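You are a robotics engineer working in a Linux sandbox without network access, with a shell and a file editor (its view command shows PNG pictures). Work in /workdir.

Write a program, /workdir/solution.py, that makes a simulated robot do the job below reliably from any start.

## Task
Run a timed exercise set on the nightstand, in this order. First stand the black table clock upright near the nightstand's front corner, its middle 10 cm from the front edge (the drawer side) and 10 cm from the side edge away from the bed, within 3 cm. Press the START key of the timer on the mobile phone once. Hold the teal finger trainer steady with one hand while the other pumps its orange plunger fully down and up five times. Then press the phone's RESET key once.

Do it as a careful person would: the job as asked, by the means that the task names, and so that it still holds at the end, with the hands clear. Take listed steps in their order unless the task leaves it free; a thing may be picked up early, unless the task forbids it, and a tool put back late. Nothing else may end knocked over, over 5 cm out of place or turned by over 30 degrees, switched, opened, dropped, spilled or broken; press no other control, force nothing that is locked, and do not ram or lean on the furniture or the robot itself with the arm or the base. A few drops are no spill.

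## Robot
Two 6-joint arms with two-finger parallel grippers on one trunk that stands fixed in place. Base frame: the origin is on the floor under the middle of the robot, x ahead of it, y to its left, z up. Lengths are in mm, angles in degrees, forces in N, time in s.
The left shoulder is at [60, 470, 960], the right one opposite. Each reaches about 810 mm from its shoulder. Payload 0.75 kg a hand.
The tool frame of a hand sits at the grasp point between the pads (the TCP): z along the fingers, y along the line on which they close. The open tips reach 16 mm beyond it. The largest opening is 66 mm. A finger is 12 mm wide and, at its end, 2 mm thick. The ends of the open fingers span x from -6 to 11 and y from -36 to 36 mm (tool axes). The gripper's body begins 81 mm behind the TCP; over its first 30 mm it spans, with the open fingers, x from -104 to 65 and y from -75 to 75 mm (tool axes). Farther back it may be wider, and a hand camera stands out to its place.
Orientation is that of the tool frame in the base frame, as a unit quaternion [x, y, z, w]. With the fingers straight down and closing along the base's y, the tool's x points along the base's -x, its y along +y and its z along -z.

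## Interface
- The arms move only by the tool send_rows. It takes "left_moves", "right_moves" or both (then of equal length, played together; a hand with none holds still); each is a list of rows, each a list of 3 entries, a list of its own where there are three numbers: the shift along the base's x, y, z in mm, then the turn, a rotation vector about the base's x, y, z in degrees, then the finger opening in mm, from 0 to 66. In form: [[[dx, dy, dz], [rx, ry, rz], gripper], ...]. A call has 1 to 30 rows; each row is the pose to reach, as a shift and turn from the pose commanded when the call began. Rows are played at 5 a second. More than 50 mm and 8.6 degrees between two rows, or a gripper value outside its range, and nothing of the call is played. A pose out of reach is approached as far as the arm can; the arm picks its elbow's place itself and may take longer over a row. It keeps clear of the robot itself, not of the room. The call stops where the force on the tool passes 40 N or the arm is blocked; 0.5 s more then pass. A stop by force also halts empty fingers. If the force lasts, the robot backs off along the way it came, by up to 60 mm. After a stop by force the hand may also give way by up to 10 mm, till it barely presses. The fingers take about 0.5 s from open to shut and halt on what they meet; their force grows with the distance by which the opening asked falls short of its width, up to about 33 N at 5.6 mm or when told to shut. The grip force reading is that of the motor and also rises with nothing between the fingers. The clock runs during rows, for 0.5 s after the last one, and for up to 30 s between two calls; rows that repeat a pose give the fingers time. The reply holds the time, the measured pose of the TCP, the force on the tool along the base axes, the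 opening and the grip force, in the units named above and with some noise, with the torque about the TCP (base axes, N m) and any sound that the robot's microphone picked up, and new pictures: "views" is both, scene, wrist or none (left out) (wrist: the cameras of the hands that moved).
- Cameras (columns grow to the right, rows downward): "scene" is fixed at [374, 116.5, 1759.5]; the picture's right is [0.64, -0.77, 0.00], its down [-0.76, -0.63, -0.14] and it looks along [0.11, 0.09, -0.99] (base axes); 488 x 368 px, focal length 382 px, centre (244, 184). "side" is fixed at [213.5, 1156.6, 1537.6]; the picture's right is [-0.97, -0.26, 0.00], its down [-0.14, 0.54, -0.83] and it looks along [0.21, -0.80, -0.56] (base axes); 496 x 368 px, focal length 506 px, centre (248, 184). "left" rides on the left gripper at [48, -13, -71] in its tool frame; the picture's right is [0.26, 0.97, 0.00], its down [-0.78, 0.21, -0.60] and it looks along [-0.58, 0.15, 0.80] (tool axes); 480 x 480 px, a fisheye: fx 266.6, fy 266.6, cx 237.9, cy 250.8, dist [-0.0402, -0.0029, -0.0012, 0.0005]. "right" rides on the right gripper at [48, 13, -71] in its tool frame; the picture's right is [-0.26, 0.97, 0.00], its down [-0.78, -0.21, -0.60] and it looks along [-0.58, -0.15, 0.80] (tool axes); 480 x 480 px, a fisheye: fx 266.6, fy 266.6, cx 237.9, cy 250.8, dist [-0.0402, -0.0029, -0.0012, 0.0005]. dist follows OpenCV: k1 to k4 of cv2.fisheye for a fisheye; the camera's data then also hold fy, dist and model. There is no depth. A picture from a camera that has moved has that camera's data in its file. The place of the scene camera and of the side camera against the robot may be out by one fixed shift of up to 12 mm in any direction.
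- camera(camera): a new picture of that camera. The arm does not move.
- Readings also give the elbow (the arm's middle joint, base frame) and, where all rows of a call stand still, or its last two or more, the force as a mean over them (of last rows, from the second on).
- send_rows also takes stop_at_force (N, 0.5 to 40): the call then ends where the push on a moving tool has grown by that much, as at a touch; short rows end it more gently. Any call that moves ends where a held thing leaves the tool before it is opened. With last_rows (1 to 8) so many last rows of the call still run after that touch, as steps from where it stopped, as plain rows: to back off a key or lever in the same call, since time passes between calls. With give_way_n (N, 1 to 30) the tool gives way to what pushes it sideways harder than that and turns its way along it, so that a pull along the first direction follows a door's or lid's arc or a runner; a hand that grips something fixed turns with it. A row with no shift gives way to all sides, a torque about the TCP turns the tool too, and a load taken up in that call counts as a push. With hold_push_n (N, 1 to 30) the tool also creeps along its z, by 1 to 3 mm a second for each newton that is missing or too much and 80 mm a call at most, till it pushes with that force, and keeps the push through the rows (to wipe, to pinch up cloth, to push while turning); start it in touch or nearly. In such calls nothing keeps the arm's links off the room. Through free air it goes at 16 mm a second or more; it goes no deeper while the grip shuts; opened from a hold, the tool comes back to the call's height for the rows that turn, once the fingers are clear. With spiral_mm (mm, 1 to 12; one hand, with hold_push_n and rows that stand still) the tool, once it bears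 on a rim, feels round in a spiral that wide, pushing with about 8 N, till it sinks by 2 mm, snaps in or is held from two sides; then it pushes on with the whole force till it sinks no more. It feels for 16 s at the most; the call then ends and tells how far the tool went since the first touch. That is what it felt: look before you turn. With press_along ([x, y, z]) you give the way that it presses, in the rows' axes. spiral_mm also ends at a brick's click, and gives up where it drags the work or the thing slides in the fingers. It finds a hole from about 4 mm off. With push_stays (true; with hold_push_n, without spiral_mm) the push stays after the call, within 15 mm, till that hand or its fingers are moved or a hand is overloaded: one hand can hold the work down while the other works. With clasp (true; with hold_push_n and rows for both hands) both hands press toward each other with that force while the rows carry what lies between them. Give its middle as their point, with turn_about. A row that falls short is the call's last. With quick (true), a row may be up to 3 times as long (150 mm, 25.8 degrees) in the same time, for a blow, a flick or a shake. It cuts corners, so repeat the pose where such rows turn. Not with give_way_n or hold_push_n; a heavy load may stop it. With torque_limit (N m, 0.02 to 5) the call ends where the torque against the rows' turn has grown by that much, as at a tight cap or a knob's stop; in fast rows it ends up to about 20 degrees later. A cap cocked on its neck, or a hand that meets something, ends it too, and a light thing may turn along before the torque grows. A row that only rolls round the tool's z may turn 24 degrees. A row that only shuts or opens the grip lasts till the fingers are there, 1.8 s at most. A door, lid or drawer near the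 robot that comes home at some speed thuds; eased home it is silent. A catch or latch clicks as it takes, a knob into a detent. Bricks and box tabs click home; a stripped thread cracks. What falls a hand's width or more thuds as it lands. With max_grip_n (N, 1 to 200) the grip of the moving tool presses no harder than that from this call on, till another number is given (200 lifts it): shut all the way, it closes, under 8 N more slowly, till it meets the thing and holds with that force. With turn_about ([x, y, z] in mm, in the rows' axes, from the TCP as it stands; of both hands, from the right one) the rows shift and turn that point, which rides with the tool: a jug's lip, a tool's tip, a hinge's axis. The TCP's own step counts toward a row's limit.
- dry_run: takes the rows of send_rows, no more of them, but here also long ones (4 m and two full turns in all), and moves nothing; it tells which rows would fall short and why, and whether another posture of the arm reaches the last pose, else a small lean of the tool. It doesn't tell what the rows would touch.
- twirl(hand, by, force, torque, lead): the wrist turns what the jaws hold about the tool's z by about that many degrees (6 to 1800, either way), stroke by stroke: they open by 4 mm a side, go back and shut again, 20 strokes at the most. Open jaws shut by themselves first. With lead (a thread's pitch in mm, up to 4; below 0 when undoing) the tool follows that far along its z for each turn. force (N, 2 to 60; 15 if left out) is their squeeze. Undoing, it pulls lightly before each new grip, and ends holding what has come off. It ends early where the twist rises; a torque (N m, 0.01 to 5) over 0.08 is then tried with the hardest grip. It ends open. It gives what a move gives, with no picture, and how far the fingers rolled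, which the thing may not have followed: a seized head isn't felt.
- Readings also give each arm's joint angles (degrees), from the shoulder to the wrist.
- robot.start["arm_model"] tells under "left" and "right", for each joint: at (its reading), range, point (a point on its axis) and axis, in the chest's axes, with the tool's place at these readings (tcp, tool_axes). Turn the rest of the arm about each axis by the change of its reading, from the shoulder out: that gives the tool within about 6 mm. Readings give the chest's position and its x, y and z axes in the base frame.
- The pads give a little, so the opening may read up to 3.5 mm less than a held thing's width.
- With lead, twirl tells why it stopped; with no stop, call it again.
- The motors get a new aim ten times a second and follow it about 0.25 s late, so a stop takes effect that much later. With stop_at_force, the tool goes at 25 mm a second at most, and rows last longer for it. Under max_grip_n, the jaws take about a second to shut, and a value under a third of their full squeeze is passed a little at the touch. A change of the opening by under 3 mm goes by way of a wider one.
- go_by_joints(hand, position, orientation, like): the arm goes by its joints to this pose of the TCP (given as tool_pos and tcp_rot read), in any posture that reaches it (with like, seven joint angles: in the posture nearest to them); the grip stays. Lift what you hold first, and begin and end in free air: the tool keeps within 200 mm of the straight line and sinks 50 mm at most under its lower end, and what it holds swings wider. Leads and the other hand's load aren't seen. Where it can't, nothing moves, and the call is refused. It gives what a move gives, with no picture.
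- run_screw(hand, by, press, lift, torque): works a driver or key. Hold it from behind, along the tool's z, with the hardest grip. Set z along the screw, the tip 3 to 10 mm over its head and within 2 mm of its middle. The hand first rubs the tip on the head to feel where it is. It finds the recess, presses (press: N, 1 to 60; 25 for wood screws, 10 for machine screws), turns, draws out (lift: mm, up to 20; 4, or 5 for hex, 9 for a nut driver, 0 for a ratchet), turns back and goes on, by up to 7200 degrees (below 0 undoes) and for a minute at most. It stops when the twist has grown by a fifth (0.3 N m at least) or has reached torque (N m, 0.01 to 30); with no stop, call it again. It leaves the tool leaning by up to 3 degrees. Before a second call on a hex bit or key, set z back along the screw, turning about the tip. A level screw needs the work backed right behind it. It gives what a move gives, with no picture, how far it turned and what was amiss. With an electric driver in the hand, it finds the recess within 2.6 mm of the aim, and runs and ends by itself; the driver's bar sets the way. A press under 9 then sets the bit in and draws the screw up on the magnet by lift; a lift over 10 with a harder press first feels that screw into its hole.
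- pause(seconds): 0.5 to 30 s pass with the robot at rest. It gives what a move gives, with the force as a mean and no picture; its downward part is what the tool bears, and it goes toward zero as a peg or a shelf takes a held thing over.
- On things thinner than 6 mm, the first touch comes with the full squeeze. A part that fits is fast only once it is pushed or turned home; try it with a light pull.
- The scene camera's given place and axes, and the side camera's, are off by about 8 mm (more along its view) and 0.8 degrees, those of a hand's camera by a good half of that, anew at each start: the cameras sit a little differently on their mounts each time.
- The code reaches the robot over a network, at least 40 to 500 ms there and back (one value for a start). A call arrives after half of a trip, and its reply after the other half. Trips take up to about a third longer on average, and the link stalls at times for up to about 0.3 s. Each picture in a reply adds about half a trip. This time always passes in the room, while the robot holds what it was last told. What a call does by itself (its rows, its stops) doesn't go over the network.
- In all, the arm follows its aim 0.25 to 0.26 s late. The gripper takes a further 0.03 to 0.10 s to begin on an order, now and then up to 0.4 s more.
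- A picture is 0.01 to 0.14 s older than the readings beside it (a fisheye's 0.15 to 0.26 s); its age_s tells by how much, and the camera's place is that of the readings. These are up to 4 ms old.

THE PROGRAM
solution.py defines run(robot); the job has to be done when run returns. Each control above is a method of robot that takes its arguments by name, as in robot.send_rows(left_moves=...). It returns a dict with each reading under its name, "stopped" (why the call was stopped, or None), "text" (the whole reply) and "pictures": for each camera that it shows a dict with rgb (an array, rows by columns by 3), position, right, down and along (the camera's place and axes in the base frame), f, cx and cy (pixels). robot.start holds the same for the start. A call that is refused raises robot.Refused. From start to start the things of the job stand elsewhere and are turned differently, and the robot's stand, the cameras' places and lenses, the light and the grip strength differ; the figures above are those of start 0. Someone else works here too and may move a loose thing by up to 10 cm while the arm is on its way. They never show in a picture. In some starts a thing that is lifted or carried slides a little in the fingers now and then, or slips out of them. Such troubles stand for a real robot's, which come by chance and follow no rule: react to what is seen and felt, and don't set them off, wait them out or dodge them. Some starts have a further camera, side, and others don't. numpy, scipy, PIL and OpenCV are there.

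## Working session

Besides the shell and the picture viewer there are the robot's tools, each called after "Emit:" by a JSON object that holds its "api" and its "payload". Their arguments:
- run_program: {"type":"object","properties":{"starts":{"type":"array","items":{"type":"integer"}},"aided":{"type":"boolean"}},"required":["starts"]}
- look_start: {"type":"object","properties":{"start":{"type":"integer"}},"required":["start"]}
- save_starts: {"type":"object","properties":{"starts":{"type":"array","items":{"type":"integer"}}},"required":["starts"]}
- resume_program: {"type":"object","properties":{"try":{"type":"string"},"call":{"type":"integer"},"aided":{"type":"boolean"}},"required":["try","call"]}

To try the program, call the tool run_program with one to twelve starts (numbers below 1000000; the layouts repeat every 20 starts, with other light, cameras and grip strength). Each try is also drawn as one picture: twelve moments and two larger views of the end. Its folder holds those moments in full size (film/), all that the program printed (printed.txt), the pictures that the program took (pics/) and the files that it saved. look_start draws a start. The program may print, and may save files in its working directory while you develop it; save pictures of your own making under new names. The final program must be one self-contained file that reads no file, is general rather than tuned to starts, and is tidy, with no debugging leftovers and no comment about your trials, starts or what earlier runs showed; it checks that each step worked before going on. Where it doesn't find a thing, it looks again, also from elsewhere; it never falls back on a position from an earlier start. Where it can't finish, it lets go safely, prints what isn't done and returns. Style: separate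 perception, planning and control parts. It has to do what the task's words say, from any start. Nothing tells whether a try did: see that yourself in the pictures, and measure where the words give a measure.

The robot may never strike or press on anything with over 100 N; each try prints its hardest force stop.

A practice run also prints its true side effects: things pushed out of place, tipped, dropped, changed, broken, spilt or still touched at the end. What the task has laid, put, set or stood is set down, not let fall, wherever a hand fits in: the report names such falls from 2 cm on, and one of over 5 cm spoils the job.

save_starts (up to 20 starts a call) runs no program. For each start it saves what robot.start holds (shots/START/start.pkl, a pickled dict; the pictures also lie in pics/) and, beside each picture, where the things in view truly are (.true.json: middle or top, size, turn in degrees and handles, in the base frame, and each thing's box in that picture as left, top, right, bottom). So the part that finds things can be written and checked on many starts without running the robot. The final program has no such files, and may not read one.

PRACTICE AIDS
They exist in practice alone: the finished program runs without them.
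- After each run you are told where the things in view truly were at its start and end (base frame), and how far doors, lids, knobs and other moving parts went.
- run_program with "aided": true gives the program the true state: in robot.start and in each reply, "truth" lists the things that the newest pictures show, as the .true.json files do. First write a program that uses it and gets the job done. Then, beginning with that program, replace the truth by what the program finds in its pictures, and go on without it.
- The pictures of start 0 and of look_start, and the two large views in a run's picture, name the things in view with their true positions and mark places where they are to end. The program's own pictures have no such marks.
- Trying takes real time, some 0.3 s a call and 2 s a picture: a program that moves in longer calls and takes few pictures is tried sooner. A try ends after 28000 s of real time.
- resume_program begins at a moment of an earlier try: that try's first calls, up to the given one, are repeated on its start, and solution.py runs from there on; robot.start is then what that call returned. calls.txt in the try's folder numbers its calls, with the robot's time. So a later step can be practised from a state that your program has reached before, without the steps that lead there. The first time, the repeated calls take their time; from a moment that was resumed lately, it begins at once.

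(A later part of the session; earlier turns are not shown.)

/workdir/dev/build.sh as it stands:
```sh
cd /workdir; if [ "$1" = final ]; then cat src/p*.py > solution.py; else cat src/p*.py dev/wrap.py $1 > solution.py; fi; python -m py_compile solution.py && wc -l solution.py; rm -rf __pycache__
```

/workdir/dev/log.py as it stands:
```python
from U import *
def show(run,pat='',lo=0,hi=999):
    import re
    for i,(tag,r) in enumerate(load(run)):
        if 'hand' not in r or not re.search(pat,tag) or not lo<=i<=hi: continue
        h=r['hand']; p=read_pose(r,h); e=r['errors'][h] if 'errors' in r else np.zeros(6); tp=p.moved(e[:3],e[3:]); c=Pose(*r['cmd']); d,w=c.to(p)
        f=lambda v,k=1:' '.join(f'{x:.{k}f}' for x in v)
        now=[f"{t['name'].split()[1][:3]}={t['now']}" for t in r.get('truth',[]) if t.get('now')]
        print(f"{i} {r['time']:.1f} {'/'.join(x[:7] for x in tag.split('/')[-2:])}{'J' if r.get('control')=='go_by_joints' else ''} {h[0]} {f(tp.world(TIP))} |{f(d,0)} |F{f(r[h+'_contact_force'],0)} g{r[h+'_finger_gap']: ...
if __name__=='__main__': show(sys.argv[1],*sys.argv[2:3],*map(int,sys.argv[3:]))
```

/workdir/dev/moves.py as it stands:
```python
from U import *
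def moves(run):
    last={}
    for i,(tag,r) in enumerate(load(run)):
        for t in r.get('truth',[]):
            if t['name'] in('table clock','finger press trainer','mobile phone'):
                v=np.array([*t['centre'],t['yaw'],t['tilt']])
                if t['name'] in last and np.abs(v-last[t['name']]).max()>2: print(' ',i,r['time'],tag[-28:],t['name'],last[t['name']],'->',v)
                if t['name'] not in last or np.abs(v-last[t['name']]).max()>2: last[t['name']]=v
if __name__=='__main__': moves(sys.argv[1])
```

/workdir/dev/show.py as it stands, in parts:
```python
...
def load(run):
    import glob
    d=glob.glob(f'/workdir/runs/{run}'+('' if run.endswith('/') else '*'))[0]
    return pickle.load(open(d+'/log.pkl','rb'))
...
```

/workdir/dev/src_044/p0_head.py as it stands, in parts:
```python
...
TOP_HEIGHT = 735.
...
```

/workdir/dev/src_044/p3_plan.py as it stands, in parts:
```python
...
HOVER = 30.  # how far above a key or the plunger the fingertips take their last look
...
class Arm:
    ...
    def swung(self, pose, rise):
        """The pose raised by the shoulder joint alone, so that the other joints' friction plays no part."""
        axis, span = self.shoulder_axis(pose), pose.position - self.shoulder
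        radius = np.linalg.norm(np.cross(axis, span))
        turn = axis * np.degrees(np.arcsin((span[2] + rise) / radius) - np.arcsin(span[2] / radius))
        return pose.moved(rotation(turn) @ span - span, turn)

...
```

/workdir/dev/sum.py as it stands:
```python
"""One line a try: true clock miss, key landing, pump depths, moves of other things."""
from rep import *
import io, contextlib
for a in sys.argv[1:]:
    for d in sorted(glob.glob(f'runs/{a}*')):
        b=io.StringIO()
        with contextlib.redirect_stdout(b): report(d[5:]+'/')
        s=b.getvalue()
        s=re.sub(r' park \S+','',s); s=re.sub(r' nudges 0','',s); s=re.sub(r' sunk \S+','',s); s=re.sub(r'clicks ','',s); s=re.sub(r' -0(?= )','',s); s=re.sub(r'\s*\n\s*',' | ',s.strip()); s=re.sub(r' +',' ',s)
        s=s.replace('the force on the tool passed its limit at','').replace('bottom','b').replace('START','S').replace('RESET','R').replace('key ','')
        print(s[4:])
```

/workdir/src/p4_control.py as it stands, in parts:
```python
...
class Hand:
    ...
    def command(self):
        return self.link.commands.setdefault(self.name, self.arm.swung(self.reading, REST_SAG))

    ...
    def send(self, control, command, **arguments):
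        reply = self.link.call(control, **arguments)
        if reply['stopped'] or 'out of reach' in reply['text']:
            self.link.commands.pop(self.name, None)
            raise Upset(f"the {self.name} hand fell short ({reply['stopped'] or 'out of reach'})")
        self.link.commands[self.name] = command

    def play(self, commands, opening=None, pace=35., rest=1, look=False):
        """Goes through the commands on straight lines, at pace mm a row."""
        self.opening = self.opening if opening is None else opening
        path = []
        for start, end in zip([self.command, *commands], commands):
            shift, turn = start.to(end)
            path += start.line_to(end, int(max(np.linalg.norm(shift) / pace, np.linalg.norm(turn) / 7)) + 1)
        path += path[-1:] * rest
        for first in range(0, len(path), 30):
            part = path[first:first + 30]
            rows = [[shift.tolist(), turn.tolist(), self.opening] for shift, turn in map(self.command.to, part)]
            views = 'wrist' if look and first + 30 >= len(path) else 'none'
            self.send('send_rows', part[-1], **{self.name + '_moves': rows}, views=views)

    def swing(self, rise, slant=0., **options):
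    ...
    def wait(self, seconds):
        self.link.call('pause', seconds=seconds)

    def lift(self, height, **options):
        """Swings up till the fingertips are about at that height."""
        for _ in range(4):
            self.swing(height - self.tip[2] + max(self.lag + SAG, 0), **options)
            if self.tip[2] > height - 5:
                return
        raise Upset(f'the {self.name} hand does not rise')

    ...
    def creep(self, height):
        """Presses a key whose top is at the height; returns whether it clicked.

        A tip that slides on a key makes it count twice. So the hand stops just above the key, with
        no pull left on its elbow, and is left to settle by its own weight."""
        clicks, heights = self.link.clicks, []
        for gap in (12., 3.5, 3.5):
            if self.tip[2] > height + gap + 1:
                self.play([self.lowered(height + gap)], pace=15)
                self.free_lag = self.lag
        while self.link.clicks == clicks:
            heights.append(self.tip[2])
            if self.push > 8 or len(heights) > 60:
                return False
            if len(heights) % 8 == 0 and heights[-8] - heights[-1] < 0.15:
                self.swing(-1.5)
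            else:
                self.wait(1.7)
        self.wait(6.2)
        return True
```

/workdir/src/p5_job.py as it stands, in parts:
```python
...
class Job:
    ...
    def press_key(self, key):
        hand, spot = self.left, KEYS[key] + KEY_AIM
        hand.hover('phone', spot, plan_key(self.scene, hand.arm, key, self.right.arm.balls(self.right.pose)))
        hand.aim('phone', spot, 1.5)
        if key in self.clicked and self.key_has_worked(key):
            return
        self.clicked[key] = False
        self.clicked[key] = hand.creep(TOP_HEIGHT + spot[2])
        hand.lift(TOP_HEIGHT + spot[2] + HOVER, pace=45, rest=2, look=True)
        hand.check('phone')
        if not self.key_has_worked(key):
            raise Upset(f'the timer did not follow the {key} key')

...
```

```bash
cd /workdir; ls runs | grep 048; python - <<'E'
import pickle, glob, numpy as np
for d in sorted(glob.glob('runs/048*')):
    L = pickle.load(open(d+'/log.pkl','rb'))
    out=[]
    for i,(n,r) in enumerate(L):
        if r.get('kw',{}).get('quick'):
            out.append((r['left_tool_pos'][2]-L[i-1][1]['left_tool_pos'][2], r['left_tool_pos'][2]-r['cmd'][0][2], r['time']-L[i-1][1]['time'], np.linalg.norm(r['left_contact_force'])))
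    o=np.array(out); print(d, len(o), o.mean(0).round(1), o.min(0).round(1), o.max(0).round(1))
E
cat dev/ed.py
```

```text
048_start24
runs/048_start24 110 [ 56.7 -39.5   1.1  17. ] [ 52.4 -46.2   1.    7.6] [ 62.9 -30.9   1.3  24.3]
def sub(f,a,b):
    s=open(f).read(); assert s.count(a)==1,(f,a,s.count(a)); open(f,'w').write(s.replace(a,b))
def between(f,a,b,new):
    s=open(f).read(); i=s.index(a); j=s.index(b,i) if b else len(s); open(f,'w').write(s[:i]+new+s[j:])
P0,P1,P2,P3,P4,P5=['src/p%s.py'%n for n in('0_head','1_vision','2_scene','3_plan','4_control','5_job')]
```

```bash
cd /workdir; cp -r src dev/src_048; python - <<'E'
import sys; sys.path.insert(0,'dev'); from ed import *
sub(P4, '''    def play(self, commands, opening=None, pace=35., rest=1, look=False):''', '''    def send_rows(self, commands, look, **options):
        rows = [[shift.tolist(), turn.tolist(), self.opening] for shift, turn in map(self.command.to, commands)]
        self.send('send_rows', commands[-1], **{self.name + '_moves': rows}, views='wrist' if look else 'none', **options)

    def play(self, commands, opening=None, pace=35., rest=1, look=False):''')
sub(P4, '''            part = path[first:first + 30]
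            rows = [[shift.tolist(), turn.tolist(), self.opening] for shift, turn in map(self.command.to, part)]
            views = 'wrist' if look and first + 30 >= len(path) else 'none'
            self.send('send_rows', part[-1], **{self.name + '_moves': rows}, views=views)
''', '''            self.send_rows(path[first:first + 30], look and first + 30 >= len(path))
''')
sub(P4, '''        self.wait(6.2)
        return True
''', '''        self.wait(6.2)
        return True

    def flick(self):
        """Leaves a key faster than the tip can slide on it, and looks."""
        self.send_rows([self.arm.swung(self.command, 80)] * 4, look=True, quick=True)
''')
sub(P5, '''        hand.lift(TOP_HEIGHT + spot[2] + HOVER, pace=45, rest=2, look=True)
''', '''        hand.flick()
''')
E
sh dev/build.sh
```

```text
1348 solution.py
```

Emit:
{"api": "run_program", "payload": {"starts": [121,129,130,131,132,133,134,135,136,137,138,139], "aided": true}}

```text
start 121: the program ran to its end; ended at 218 s after 108 calls; force stops 0; side effects: none; picture: runs/049_start121/film.png
truly, at the start (base frame, mm): table clock middle [551.0, 15.0, 802.0], turned -149.0 degrees; nightstand top top [523.0, 297.0, 735.0], turned -135.0 degrees; phone start key middle [565.0, 137.0, 745.0], slid to -0.0 (shut 0.0, open 1.0); finger press trainer middle [433.0, 47.0, 752.0], turned -131.0 degrees; trainer plunger middle [433.0, 47.0, 788.0], slid to -0.0 (shut 0.0, open 15.0); phone reset key middle [584.0, 157.0, 745.0], slid to -0.0 (shut 0.0, open 1.0); mobile phone middle [537.0, 184.0, 740.0], turned -45.0 degrees; bedside lamp switch middle [673.0, 232.0, 782.0], slid to -0.0 (shut 0.0, open 4.0); bedside lamp middle [764.0, 212.0, 1132.0], turned -135.0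 degrees
truly, at the end (base frame, mm): table clock middle [365.0, 166.0, 802.0], turned -135.0 degrees; nightstand top top [523.0, 297.0, 735.0], turned -135.0 degrees; phone start key middle [564.0, 137.0, 745.0], slid to -0.0 (shut 0.0, open 1.0); finger press trainer middle [433.0, 47.0, 752.0], turned -131.0 degrees; trainer plunger middle [433.0, 47.0, 788.0], slid to -0.0 (shut 0.0, open 15.0); phone reset key middle [584.0, 157.0, 745.0], slid to -0.0 (shut 0.0, open 1.0); mobile phone middle [537.0, 184.0, 740.0], turned -45.0 degrees
truly, parts that move: phone start key slides from 0 (shut) to 1 (open) mm: -0 at the start, -0 to 1 on the way, -0 at the end; trainer plunger slides from 0 (shut) to 15 (open) mm: -0 at the start, -0 to 15 on the way, -0 at the end; phone reset key slides from 0 (shut) to 1 (open) mm: -0 at the start, -0 to 1 on the way, -0 at the end; bedside lamp switch slides from 0 (shut) to 4 (open) mm: -0 at the start, -0 to -0 on the way, -0 at the end; top nightstand drawer slides from 0 (shut) to 330 (open) mm: 0 at the start, 0 to 0 on the way, 0 at the end

start 129: the program ran to its end; ended at 226 s after 109 calls; force stops 0; side effects: none; picture: runs/049_start129/film.png
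truly, at the start (base frame, mm): table clock middle [543.0, -61.0, 802.0], turned -149.0 degrees; nightstand top top [559.0, 262.0, 735.0], turned -135.0 degrees; phone start key middle [600.0, 101.0, 745.0], slid to -0.0 (shut 0.0, open 1.0); finger press trainer middle [473.0, 15.0, 752.0], turned 152.0 degrees; trainer plunger middle [473.0, 15.0, 788.0], slid to -0.0 (shut 0.0, open 15.0); phone reset key middle [620.0, 121.0, 745.0], slid to -0.0 (shut 0.0, open 1.0); mobile phone middle [573.0, 148.0, 740.0], turned -45.0 degrees; bedside lamp switch middle [709.0, 197.0, 782.0], slid to -0.0 (shut 0.0, open 4.0); bedside lamp middle [799.0, 177.0, 1132.0], turned -135.0 degrees
truly, at the end (base frame, mm): table clock middle [400.0, 134.0, 802.0], turned -138.0 degrees; nightstand top top [559.0, 262.0, 735.0], turned -135.0 degrees; phone start key middle [600.0, 102.0, 745.0], slid to -0.0 (shut 0.0, open 1.0); finger press trainer middle [473.0, 15.0, 752.0], turned 152.0 degrees; trainer plunger middle [473.0, 15.0, 788.0], slid to -0.0 (shut 0.0, open 15.0); phone reset key middle [620.0, 121.0, 745.0], slid to -0.0 (shut 0.0, open 1.0)
truly, parts that move: phone start key slides from 0 (shut) to 1 (open) mm: -0 at the start, -0 to 1 on the way, -0 at the end; trainer plunger slides from 0 (shut) to 15 (open) mm: -0 at the start, -0 to 15 on the way, -0 at the end; phone reset key slides from 0 (shut) to 1 (open) mm: -0 at the start, -0 to 1 on the way, -0 at the end; bedside lamp switch slides from 0 (shut) to 4 (open) mm: -0 at the start, -0 to -0 on the way, -0 at the end; top nightstand drawer slides from 0 (shut) to 330 (open) mm: 0 at the start, 0 to 0 on the way, 0 at the end

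start 130: the program ran to its end; ended at 186 s after 97 calls; force stops 0; side effects: none; picture: runs/049_start130/film.png
truly, at the start (base frame, mm): table clock middle [556.0, -20.0, 802.0], turned -149.0 degrees; nightstand top top [523.0, 297.0, 735.0], turned -135.0 degrees; phone start key middle [565.0, 137.0, 745.0], slid to -0.0 (shut 0.0, open 1.0); finger press trainer middle [428.0, 62.0, 752.0], turned -42.0 degrees; trainer plunger middle [428.0, 62.0, 788.0], slid to -0.0 (shut 0.0, open 15.0); phone reset key middle [584.0, 157.0, 745.0], slid to -0.0 (shut 0.0, open 1.0); mobile phone middle [537.0, 184.0, 740.0], turned -45.0 degrees; bedside lamp switch middle [673.0, 232.0, 782.0], slid to -0.0 (shut 0.0, open 4.0); bedside lamp middle [764.0, 212.0, 1132.0], turned -135.0 degrees
truly, at the end (base frame, mm): table clock middle [364.0, 171.0, 802.0], turned -135.0 degrees; nightstand top top [523.0, 297.0, 735.0], turned -135.0 degrees; phone start key middle [564.0, 137.0, 745.0], slid to -0.0 (shut 0.0, open 1.0); finger press trainer middle [428.0, 62.0, 752.0], turned -42.0 degrees; trainer plunger middle [428.0, 62.0, 788.0], slid to -0.0 (shut 0.0, open 15.0); phone reset key middle [584.0, 157.0, 745.0], slid to -0.0 (shut 0.0, open 1.0)
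truly, parts that move: phone start key slides from 0 (shut) to 1 (open) mm: -0 at the start, -0 to 1 on the way, -0 at the end; trainer plunger slides from 0 (shut) to 15 (open) mm: -0 at the start, -0 to 15 on the way, -0 at the end; phone reset key slides from 0 (shut) to 1 (open) mm: -0 at the start, -0 to 1 on the way, -0 at the end; bedside lamp switch slides from 0 (shut) to 4 (open) mm: -0 at the start, -0 to -0 on the way, -0 at the end; top nightstand drawer slides from 0 (shut) to 330 (open) mm: 0 at the start, 0 to 0 on the way, 0 at the end

start 131: the program ran to its end; ended at 220 s after 117 calls; force stops 0; side effects: none; picture: runs/049_start131/film.png
truly, at the start (base frame, mm): table clock middle [513.0, 23.0, 802.0], turned -149.0 degrees; nightstand top top [488.0, 332.0, 735.0], turned -135.0 degrees; phone start key middle [529.0, 172.0, 745.0], slid to -0.0 (shut 0.0, open 1.0); finger press trainer middle [409.0, 82.0, 752.0], turned 132.0 degrees; trainer plunger middle [409.0, 82.0, 788.0], slid to -0.0 (shut 0.0, open 15.0); phone reset key middle [549.0, 192.0, 745.0], slid to -0.0 (shut 0.0, open 1.0); mobile phone middle [502.0, 219.0, 740.0], turned -45.0 degrees; bedside lamp switch middle [638.0, 267.0, 782.0], slid to -0.0 (shut 0.0, open 4.0); bedside lamp middle [728.0, 248.0, 1132.0], turned -135.0 degrees; top nightstand drawer middle [551.0, 288.0, 600.0], slid to 0.0 (shut 0.0, open 330.0)
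truly, at the end (base frame, mm): table clock middle [335.0, 205.0, 802.0], turned -129.0 degrees; nightstand top top [488.0, 332.0, 735.0], turned -135.0 degrees; phone start key middle [529.0, 172.0, 745.0], slid to -0.0 (shut 0.0, open 1.0); finger press trainer middle [409.0, 82.0, 752.0], turned 132.0 degrees; trainer plunger middle [409.0, 82.0, 788.0], slid to -0.0 (shut 0.0, open 15.0); phone reset key middle [549.0, 192.0, 745.0], slid to -0.0 (shut 0.0, open 1.0); mobile phone middle [502.0, 219.0, 740.0], turned -45.0 degrees
truly, parts that move: phone start key slides from 0 (shut) to 1 (open) mm: -0 at the start, -0 to 1 on the way, -0 at the end; trainer plunger slides from 0 (shut) to 15 (open) mm: -0 at the start, -0 to 15 on the way, -0 at the end; phone reset key slides from 0 (shut) to 1 (open) mm: -0 at the start, -0 to 0.9 on the way, -0 at the end; bedside lamp switch slides from 0 (shut) to 4 (open) mm: -0 at the start, -0 to -0 on the way, -0 at the end; top nightstand drawer slides from 0 (shut) to 330 (open) mm: 0 at the start, 0 to 0 on the way, 0 at the end

start 132: the program ran to its end; ended at 222 s after 103 calls; force stops 0; side effects: none; picture: runs/049_start132/film.png
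truly, at the start (base frame, mm): table clock middle [511.0, -18.0, 802.0], turned -149.0 degrees; nightstand top top [523.0, 297.0, 735.0], turned -135.0 degrees; phone start key middle [565.0, 137.0, 745.0], slid to -0.0 (shut 0.0, open 1.0); finger press trainer middle [460.0, 78.0, 752.0], turned -135.0 degrees; trainer plunger middle [460.0, 78.0, 788.0], slid to -0.0 (shut 0.0, open 15.0); phone reset key middle [584.0, 157.0, 745.0], slid to -0.0 (shut 0.0, open 1.0); mobile phone middle [537.0, 184.0, 740.0], turned -45.0 degrees; bedside lamp switch middle [673.0, 232.0, 782.0], slid to -0.0 (shut 0.0, open 4.0)
truly, at the end (base frame, mm): table clock middle [367.0, 163.0, 802.0], turned -138.0 degrees; nightstand top top [523.0, 297.0, 735.0], turned -135.0 degrees; phone start key middle [565.0, 137.0, 745.0], slid to -0.0 (shut 0.0, open 1.0); finger press trainer middle [459.0, 78.0, 752.0], turned -135.0 degrees; trainer plunger middle [459.0, 78.0, 788.0], slid to -0.0 (shut 0.0, open 15.0); phone reset key middle [584.0, 157.0, 745.0], slid to -0.0 (shut 0.0, open 1.0); mobile phone middle [537.0, 184.0, 740.0], turned -45.0 degrees
truly, parts that move: phone start key slides from 0 (shut) to 1 (open) mm: -0 at the start, -0 to 1 on the way, -0 at the end; trainer plunger slides from 0 (shut) to 15 (open) mm: -0 at the start, -0 to 15 on the way, -0 at the end; phone reset key slides from 0 (shut) to 1 (open) mm: -0 at the start, -0 to 1 on the way, -0 at the end; bedside lamp switch slides from 0 (shut) to 4 (open) mm: -0 at the start, -0 to -0 on the way, -0 at the end; top nightstand drawer slides from 0 (shut) to 330 (open) mm: 0 at the start, 0 to 0 on the way, 0 at the end

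start 133: the program ran to its end; ended at 213 s after 116 calls; force stops 0; side effects: none; picture: runs/049_start133/film.png
truly, at the start (base frame, mm): table clock middle [518.0, 22.0, 802.0], turned -149.0 degrees; nightstand top top [488.0, 332.0, 735.0], turned -135.0 degrees; phone start key middle [529.0, 172.0, 745.0], slid to -0.0 (shut 0.0, open 1.0); finger press trainer middle [450.0, 115.0, 752.0], turned 49.0 degrees; trainer plunger middle [450.0, 115.0, 788.0], slid to -0.0 (shut 0.0, open 15.0); phone reset key middle [549.0, 192.0, 745.0], slid to -0.0 (shut 0.0, open 1.0); mobile phone middle [502.0, 219.0, 740.0], turned -45.0 degrees; bedside lamp switch middle [638.0, 267.0, 782.0], slid to -0.0 (shut 0.0, open 4.0); bedside lamp middle [728.0, 247.0, 1132.0], turned -135.0 degrees
truly, at the end (base frame, mm): table clock middle [328.0, 197.0, 802.0], turned -131.0 degrees; nightstand top top [488.0, 332.0, 735.0], turned -135.0 degrees; phone start key middle [529.0, 172.0, 745.0], slid to -0.0 (shut 0.0, open 1.0); finger press trainer middle [450.0, 115.0, 752.0], turned 49.0 degrees; trainer plunger middle [450.0, 115.0, 788.0], slid to -0.0 (shut 0.0, open 15.0); phone reset key middle [549.0, 192.0, 745.0], slid to -0.0 (shut 0.0, open 1.0); mobile phone middle [502.0, 219.0, 740.0], turned -45.0 degrees
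truly, parts that move: phone start key slides from 0 (shut) to 1 (open) mm: -0 at the start, -0 to 1 on the way, -0 at the end; trainer plunger slides from 0 (shut) to 15 (open) mm: -0 at the start, -0 to 15 on the way, -0 at the end; phone reset key slides from 0 (shut) to 1 (open) mm: -0 at the start, -0 to 1 on the way, -0 at the end; bedside lamp switch slides from 0 (shut) to 4 (open) mm: -0 at the start, -0 to -0 on the way, -0 at the end; top nightstand drawer slides from 0 (shut) to 330 (open) mm: 0 at the start, 0 to 0 on the way, 0 at the end

start 134: the program ran to its end; ended at 94 s after 51 calls; force stops 0; side effects: clock tipped; clock on the floor; clock was dropped, not set down; picture: runs/049_start134/film.png
truly, at the start (base frame, mm): table clock middle [515.0, -60.0, 802.0], turned -149.0 degrees; nightstand top top [523.0, 297.0, 735.0], turned -135.0 degrees; phone start key middle [565.0, 137.0, 745.0], slid to -0.0 (shut 0.0, open 1.0); finger press trainer middle [478.0, 85.0, 752.0], turned -92.0 degrees; trainer plunger middle [478.0, 85.0, 788.0], slid to -0.0 (shut 0.0, open 15.0); phone reset key middle [584.0, 157.0, 745.0], slid to -0.0 (shut 0.0, open 1.0); mobile phone middle [537.0, 184.0, 740.0], turned -45.0 degrees; bedside lamp switch middle [673.0, 232.0, 782.0], slid to -0.0 (shut 0.0, open 4.0); bedside lamp middle [764.0, 212.0, 1132.0], turned -135.0 degrees
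truly, at the end (base frame, mm): table clock middle [117.0, -381.0, 44.0], turned 31.0 degrees; nightstand top top [523.0, 297.0, 735.0], turned -135.0 degrees; phone start key middle [565.0, 137.0, 745.0], slid to -0.0 (shut 0.0, open 1.0); finger press trainer middle [479.0, 86.0, 752.0], turned -91.0 degrees; trainer plunger middle [479.0, 86.0, 788.0], slid to -0.0 (shut 0.0, open 15.0)
truly, parts that move: phone start key slides from 0 (shut) to 1 (open) mm: -0 at the start, -0 to -0 on the way, -0 at the end; trainer plunger slides from 0 (shut) to 15 (open) mm: -0 at the start, -0 to -0 on the way, -0 at the end; phone reset key slides from 0 (shut) to 1 (open) mm: -0 at the start, -0 to -0 on the way, -0 at the end; bedside lamp switch slides from 0 (shut) to 4 (open) mm: -0 at the start, -0 to -0 on the way, -0 at the end; top nightstand drawer slides from 0 (shut) to 330 (open) mm: 0 at the start, 0 to 0 on the way, 0 at the end
Setback: the clock slipped out of the fingers.
Stopped: cannot find the clock. Not done: stand the clock at its place; press START; pump the trainer; press RESET; check that the clock still stands at its place. Strokes made: 0 of 5.

start 135: the program ran to its end; ended at 197 s after 111 calls; force stops 0; side effects: none; picture: runs/049_start135/film.png
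truly, at the start (base frame, mm): table clock middle [556.0, 8.0, 802.0], turned -149.0 degrees; nightstand top top [523.0, 297.0, 735.0], turned -135.0 degrees; phone start key middle [565.0, 137.0, 745.0], slid to -0.0 (shut 0.0, open 1.0); finger press trainer middle [460.0, 50.0, 752.0], turned -34.0 degrees; trainer plunger middle [460.0, 50.0, 788.0], slid to -0.0 (shut 0.0, open 15.0); phone reset key middle [584.0, 157.0, 745.0], slid to -0.0 (shut 0.0, open 1.0); mobile phone middle [537.0, 184.0, 740.0], turned -45.0 degrees; bedside lamp switch middle [673.0, 232.0, 782.0], slid to -0.0 (shut 0.0, open 4.0); bedside lamp middle [764.0, 212.0, 1132.0], turned -135.0 degrees
truly, at the end (base frame, mm): table clock middle [364.0, 166.0, 802.0], turned -138.0 degrees; nightstand top top [523.0, 297.0, 735.0], turned -135.0 degrees; phone start key middle [565.0, 137.0, 745.0], slid to -0.0 (shut 0.0, open 1.0); finger press trainer middle [460.0, 50.0, 752.0], turned -34.0 degrees; trainer plunger middle [460.0, 50.0, 788.0], slid to -0.0 (shut 0.0, open 15.0); phone reset key middle [584.0, 157.0, 745.0], slid to -0.0 (shut 0.0, open 1.0)
truly, parts that move: phone start key slides from 0 (shut) to 1 (open) mm: -0 at the start, -0 to 1 on the way, -0 at the end; trainer plunger slides from 0 (shut) to 15 (open) mm: -0 at the start, -0 to 15 on the way, -0 at the end; phone reset key slides from 0 (shut) to 1 (open) mm: -0 at the start, -0 to 1 on the way, -0 at the end; bedside lamp switch slides from 0 (shut) to 4 (open) mm: -0 at the start, -0 to -0 on the way, -0 at the end; top nightstand drawer slides from 0 (shut) to 330 (open) mm: 0 at the start, 0 to 0 on the way, 0 at the end

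start 136: the program ran to its end; ended at 185 s after 101 calls; force stops 0; side effects: none; picture: runs/049_start136/film.png
truly, at the start (base frame, mm): table clock middle [541.0, -83.0, 802.0], turned -149.0 degrees; nightstand top top [559.0, 262.0, 735.0], turned -135.0 degrees; phone start key middle [600.0, 102.0, 745.0], slid to -0.0 (shut 0.0, open 1.0); finger press trainer middle [475.0, -20.0, 752.0], turned -44.0 degrees; trainer plunger middle [475.0, -20.0, 788.0], slid to -0.0 (shut 0.0, open 15.0); phone reset key middle [620.0, 121.0, 745.0], slid to -0.0 (shut 0.0, open 1.0); mobile phone middle [573.0, 149.0, 740.0], turned -45.0 degrees
truly, at the end (base frame, mm): table clock middle [403.0, 138.0, 802.0], turned -139.0 degrees; nightstand top top [559.0, 262.0, 735.0], turned -135.0 degrees; phone start key middle [600.0, 102.0, 745.0], slid to -0.0 (shut 0.0, open 1.0); finger press trainer middle [475.0, -20.0, 752.0], turned -44.0 degrees; trainer plunger middle [475.0, -20.0, 788.0], slid to -0.0 (shut 0.0, open 15.0); phone reset key middle [620.0, 121.0, 745.0], slid to -0.0 (shut 0.0, open 1.0)
truly, parts that move: phone start key slides from 0 (shut) to 1 (open) mm: -0 at the start, -0 to 1 on the way, -0 at the end; trainer plunger slides from 0 (shut) to 15 (open) mm: -0 at the start, -0 to 15 on the way, -0 at the end; phone reset key slides from 0 (shut) to 1 (open) mm: -0 at the start, -0 to 1 on the way, -0 at the end; bedside lamp switch slides from 0 (shut) to 4 (open) mm: -0 at the start, -0 to -0 on the way, -0 at the end; top nightstand drawer slides from 0 (shut) to 330 (open) mm: 0 at the start, 0 to 0 on the way, 0 at the end

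start 137: the program ran to its end; ended at 206 s after 110 calls; force stops 0; side effects: none; picture: runs/049_start137/film.png
truly, at the start (base frame, mm): table clock middle [515.0, -8.0, 802.0], turned -149.0 degrees; nightstand top top [523.0, 297.0, 735.0], turned -135.0 degrees; phone start key middle [565.0, 137.0, 745.0], slid to -0.0 (shut 0.0, open 1.0); finger press trainer middle [477.0, 100.0, 752.0], turned 133.0 degrees; trainer plunger middle [477.0, 100.0, 788.0], slid to -0.0 (shut 0.0, open 15.0); phone reset key middle [584.0, 157.0, 745.0], slid to -0.0 (shut 0.0, open 1.0); mobile phone middle [537.0, 184.0, 740.0], turned -45.0 degrees; bedside lamp switch middle [673.0, 232.0, 782.0], slid to -0.0 (shut 0.0, open 4.0); bedside lamp middle [764.0, 212.0, 1132.0], turned -135.0 degrees
truly, at the end (base frame, mm): table clock middle [361.0, 162.0, 802.0], turned -135.0 degrees; nightstand top top [523.0, 297.0, 735.0], turned -135.0 degrees; phone start key middle [565.0, 137.0, 745.0], slid to -0.0 (shut 0.0, open 1.0); finger press trainer middle [477.0, 100.0, 752.0], turned 133.0 degrees; trainer plunger middle [477.0, 100.0, 788.0], slid to -0.0 (shut 0.0, open 15.0); phone reset key middle [584.0, 157.0, 745.0], slid to -0.0 (shut 0.0, open 1.0); mobile phone middle [537.0, 184.0, 740.0], turned -45.0 degrees
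truly, parts that move: phone start key slides from 0 (shut) to 1 (open) mm: -0 at the start, -0 to 1 on the way, -0 at the end; trainer plunger slides from 0 (shut) to 15 (open) mm: -0 at the start, -0 to 15 on the way, -0 at the end; phone reset key slides from 0 (shut) to 1 (open) mm: -0 at the start, -0 to 1 on the way, -0 at the end; bedside lamp switch slides from 0 (shut) to 4 (open) mm: -0 at the start, -0 to -0 on the way, -0 at the end; top nightstand drawer slides from 0 (shut) to 330 (open) mm: 0 at the start, 0 to 0 on the way, 0 at the end

start 138: the program ran to its end; ended at 214 s after 104 calls; force stops 0; side effects: none; picture: runs/049_start138/film.png
truly, at the start (base frame, mm): table clock middle [554.0, -87.0, 802.0], turned -149.0 degrees; nightstand top top [559.0, 262.0, 735.0], turned -135.0 degrees; phone start key middle [600.0, 101.0, 745.0], slid to -0.0 (shut 0.0, open 1.0); finger press trainer middle [515.0, 56.0, 752.0], turned -39.0 degrees; trainer plunger middle [515.0, 56.0, 788.0], slid to -0.0 (shut 0.0, open 15.0); phone reset key middle [620.0, 121.0, 745.0], slid to -0.0 (shut 0.0, open 1.0); mobile phone middle [573.0, 148.0, 740.0], turned -45.0 degrees; bedside lamp switch middle [709.0, 197.0, 782.0], slid to -0.0 (shut 0.0, open 4.0)
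truly, at the end (base frame, mm): table clock middle [400.0, 129.0, 802.0], turned -140.0 degrees; nightstand top top [559.0, 262.0, 735.0], turned -135.0 degrees; phone start key middle [600.0, 101.0, 745.0], slid to -0.0 (shut 0.0, open 1.0); finger press trainer middle [516.0, 57.0, 752.0], turned -39.0 degrees; trainer plunger middle [516.0, 57.0, 788.0], slid to -0.0 (shut 0.0, open 15.0); phone reset key middle [620.0, 121.0, 745.0], slid to -0.0 (shut 0.0, open 1.0)
truly, parts that move: phone start key slides from 0 (shut) to 1 (open) mm: -0 at the start, -0 to 1 on the way, -0 at the end; trainer plunger slides from 0 (shut) to 15 (open) mm: -0 at the start, -0 to 15 on the way, -0 at the end; phone reset key slides from 0 (shut) to 1 (open) mm: -0 at the start, -0 to 1 on the way, -0 at the end; bedside lamp switch slides from 0 (shut) to 4 (open) mm: -0 at the start, -0 to -0 on the way, -0 at the end; top nightstand drawer slides from 0 (shut) to 330 (open) mm: 0 at the start, 0 to 0 on the way, 0 at the end

start 139: the program ran to its end; ended at 231 s after 120 calls; force stops 0; side effects: none; picture: runs/049_start139/film.png
truly, at the start (base frame, mm): table clock middle [524.0, -42.0, 802.0], turned -149.0 degrees; nightstand top top [488.0, 262.0, 735.0], turned -135.0 degrees; phone start key middle [529.0, 102.0, 745.0], slid to -0.0 (shut 0.0, open 1.0); finger press trainer middle [437.0, 21.0, 752.0], turned 56.0 degrees; trainer plunger middle [437.0, 21.0, 788.0], slid to -0.0 (shut 0.0, open 15.0); phone reset key middle [549.0, 121.0, 745.0], slid to -0.0 (shut 0.0, open 1.0); mobile phone middle [502.0, 149.0, 740.0], turned -45.0 degrees; bedside lamp switch middle [638.0, 197.0, 782.0], slid to -0.0 (shut 0.0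, open 4.0); bedside lamp middle [728.0, 177.0, 1132.0], turned -135.0 degrees
truly, at the end (base frame, mm): table clock middle [326.0, 131.0, 802.0], turned -124.0 degrees; nightstand top top [488.0, 262.0, 735.0], turned -135.0 degrees; phone start key middle [529.0, 102.0, 745.0], slid to -0.0 (shut 0.0, open 1.0); finger press trainer middle [437.0, 21.0, 752.0], turned 56.0 degrees; trainer plunger middle [437.0, 21.0, 788.0], slid to -0.0 (shut 0.0, open 15.0); phone reset key middle [549.0, 121.0, 745.0], slid to -0.0 (shut 0.0, open 1.0); mobile phone middle [502.0, 149.0, 740.0], turned -45.0 degrees
truly, parts that move: phone start key slides from 0 (shut) to 1 (open) mm: -0 at the start, -0 to 1 on the way, -0 at the end; trainer plunger slides from 0 (shut) to 15 (open) mm: -0 at the start, -0 to 15 on the way, -0 at the end; phone reset key slides from 0 (shut) to 1 (open) mm: -0 at the start, -0 to 0.8 on the way, -0 at the end; bedside lamp switch slides from 0 (shut) to 4 (open) mm: -0 at the start, -0 to -0 on the way, -0 at the end; top nightstand drawer slides from 0 (shut) to 330 (open) mm: 0 at the start, 0 to 0 on the way, 0 at the end
```

View /workdir/runs/049_start134/film.png

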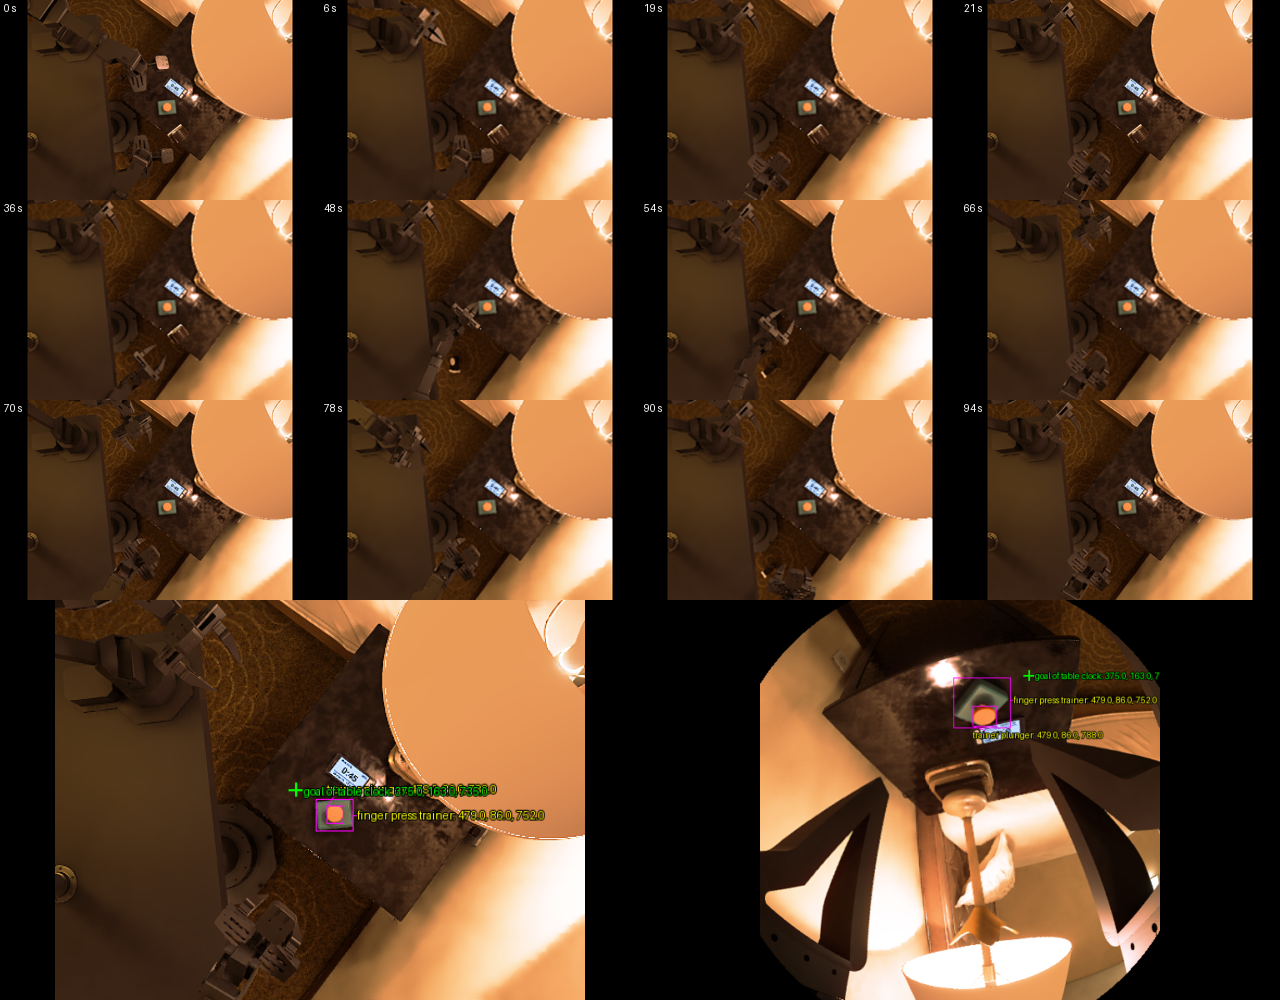

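```bash
cd /workdir; python dev/sum.py 049; python dev/log.py runs/049_start134/ 2>&1 | tail -42; python dev/moves.py runs/049_start134/ | tail -20
```

```text
start121/ maxF 28@sink | S 1+0 at[-0.3 1.3 -0.7] 15s 0.7->1.0 bar None | R 1+0 at[-0.7 0.3 -0.6] 22s 0.7->1.0 bar True | pump 13.9 15 15 15 15 15 15 b 783.0 holdFz 12..14 z 769 done 40s
start129/ maxF 26@swing | S 1+0 at[-1.7 0.3 -0.2] 24s 0.6->1.0 bar False | R 1+0 at[ 0. 0. -0.7] 17s 0.8->1.0 bar True | pump 12 13.5 15 15 15 15 15 15 b 783.8 holdFz 13..15 z 770 done 41s
start130/ maxF 29@sink | S 1+0 at[ 0.2 0.5 -0.5] 5s 0.8->1.0 bar False | R 1+0 at[-0.8 -0.7 -0.4] 12s 0.8->1.0 bar True | pump 15 15 15 15 15 15 b 784.4 holdFz 13..15 z 770 done 35s
start131/ maxF 23@sink | S 1+0 at[ 1.2 -0. -0.3] 21s 0.7->1.0 bar False | R 1+0 at[-1. 1.6 -0.5] 37s 0.6->0.9 bar None | pump 15 15 15 15 15 15 b 783.9 holdFz 12..14 z 769 done 34s
start132/ maxF 25@sink | S 1+0 at[-2. -0.9 -1. ] 13s 0.7->1.0 bar False | R 1+0 at[-0.1 3.5 -0.9] 8s 0.9->1.0 bar None | pump 12.4 15 15 15 15 15 15 b 783.2 holdFz 12..13 z 768 done 44s
start133/ maxF 25@sink | S 1+0 at[-1.8 -1.2 -0.3] 25s 0.7->1.0 bar False | R 1+0 at[-1.6 0.7 -0.2] 23s 0.6->1.0 bar None | pump 15 15 15 15 15 15 b 784.9 holdFz 11..14 z 769 done 33s
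start134/ maxF 22@<lamb | ! 21 move_loaded/<lambda>/send_rows stopped in row 10 (right hand): the held thing left the tool; the commanded pose thud
start135/ maxF 28@pump | S 1+0 at[-2.6 0.5 -0.1] 20s 0.7->1.0 bar False | R 1+0 at[-1.2 -1.6 -0.1] 16s 0.8->1.0 bar True | pump 13.2 14.3 15 15 15 15 15 15 b 783.3 holdFz 12..15 z 770 done 36s
start136/ maxF 26@pump | S 1+0 at[-0.9 -0.4 -0.2] 9s 0.8->1.0 bar False | R 1+0 at[-2.1 0.8 -0.3] 12s 0.6->1.0 bar True | pump 10.4 13 14.9 15 15 15 15 15 b 783.9 holdFz 15..17 z 770 done 38s
start137/ maxF 24@steer | S 1+0 at[-0.4 -0.3 -1. ] 30s 0.7->1.0 bar False | R 1+0 at[-1.3 -1.4 -0.2] 7s 0.7->1.0 bar True | pump 13.9 15 15 15 15 15 15 b 783.7 holdFz 13..15 z 769 done 38s
start138/ maxF 28@sink | S 1+0 at[-1.2 -2.4 -0.9] 17s 0.7->1.0 bar False | R 1+0 at[-0.6 -1.3 -0.4] 15s 0.8->1.0 bar True | pump 12.2 14.3 15 15 15 15 15 15 b 784.0 holdFz 12..15 z 769 done 43s
start139/ maxF 24@<lamb | S 1+0 at[-0.9 0.1 -0.5] 19s 0.7->1.0 bar False | R 1+0 at[-2.7 0.2 -1.1] 42s 0.6->0.8 bar None | pump 13.5 15 15 15 15 15 15 b 783.9 holdFz 12..15 z 768 done 38s
Traceback (most recent call last):
  File "/workdir/dev/log.py", line 10, in <module>
    if __name__=='__main__': show(sys.argv[1],*sys.argv[2:3],*map(int,sys.argv[3:]))
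                             ~~~~^^^^^^^^^^^^^^^^^^^^^^^^^^^^^^^^^^^^^^^^^^^^^^^^^^^
  File "/workdir/dev/log.py", line 4, in show
    for i,(tag,r) in enumerate(load(run)):
                               ~~~~^^^^^
  File "/workdir/dev/show.py", line 5, in load
    d=glob.glob(f'/workdir/runs/{run}'+('' if run.endswith('/') else '*'))[0]
      ~~~~~~~~~~~~~~~~~~~~~~~~~~~~~~~~~~~~~~~~~~~~~~~~~~~~~~~~~~~~~~~~~~~~^^^
IndexError: list index out of rangeTraceback (most recent call last):
  File "/workdir/dev/moves.py", line 10, in <module>
    if __name__=='__main__': moves(sys.argv[1])
                             ~~~~~^^^^^^^^^^^^^
  File "/workdir/dev/moves.py", line 4, in moves
    for i,(tag,r) in enumerate(load(run)):
                               ~~~~^^^^^
  File "/workdir/dev/show.py", line 5, in load
    d=glob.glob(f'/workdir/runs/{run}'+('' if run.endswith('/') else '*'))[0]
      ~~~~~~~~~~~~~~~~~~~~~~~~~~~~~~~~~~~~~~~~~~~~~~~~~~~~~~~~~~~~~~~~~~~~^^^
IndexError: list index out of range
```

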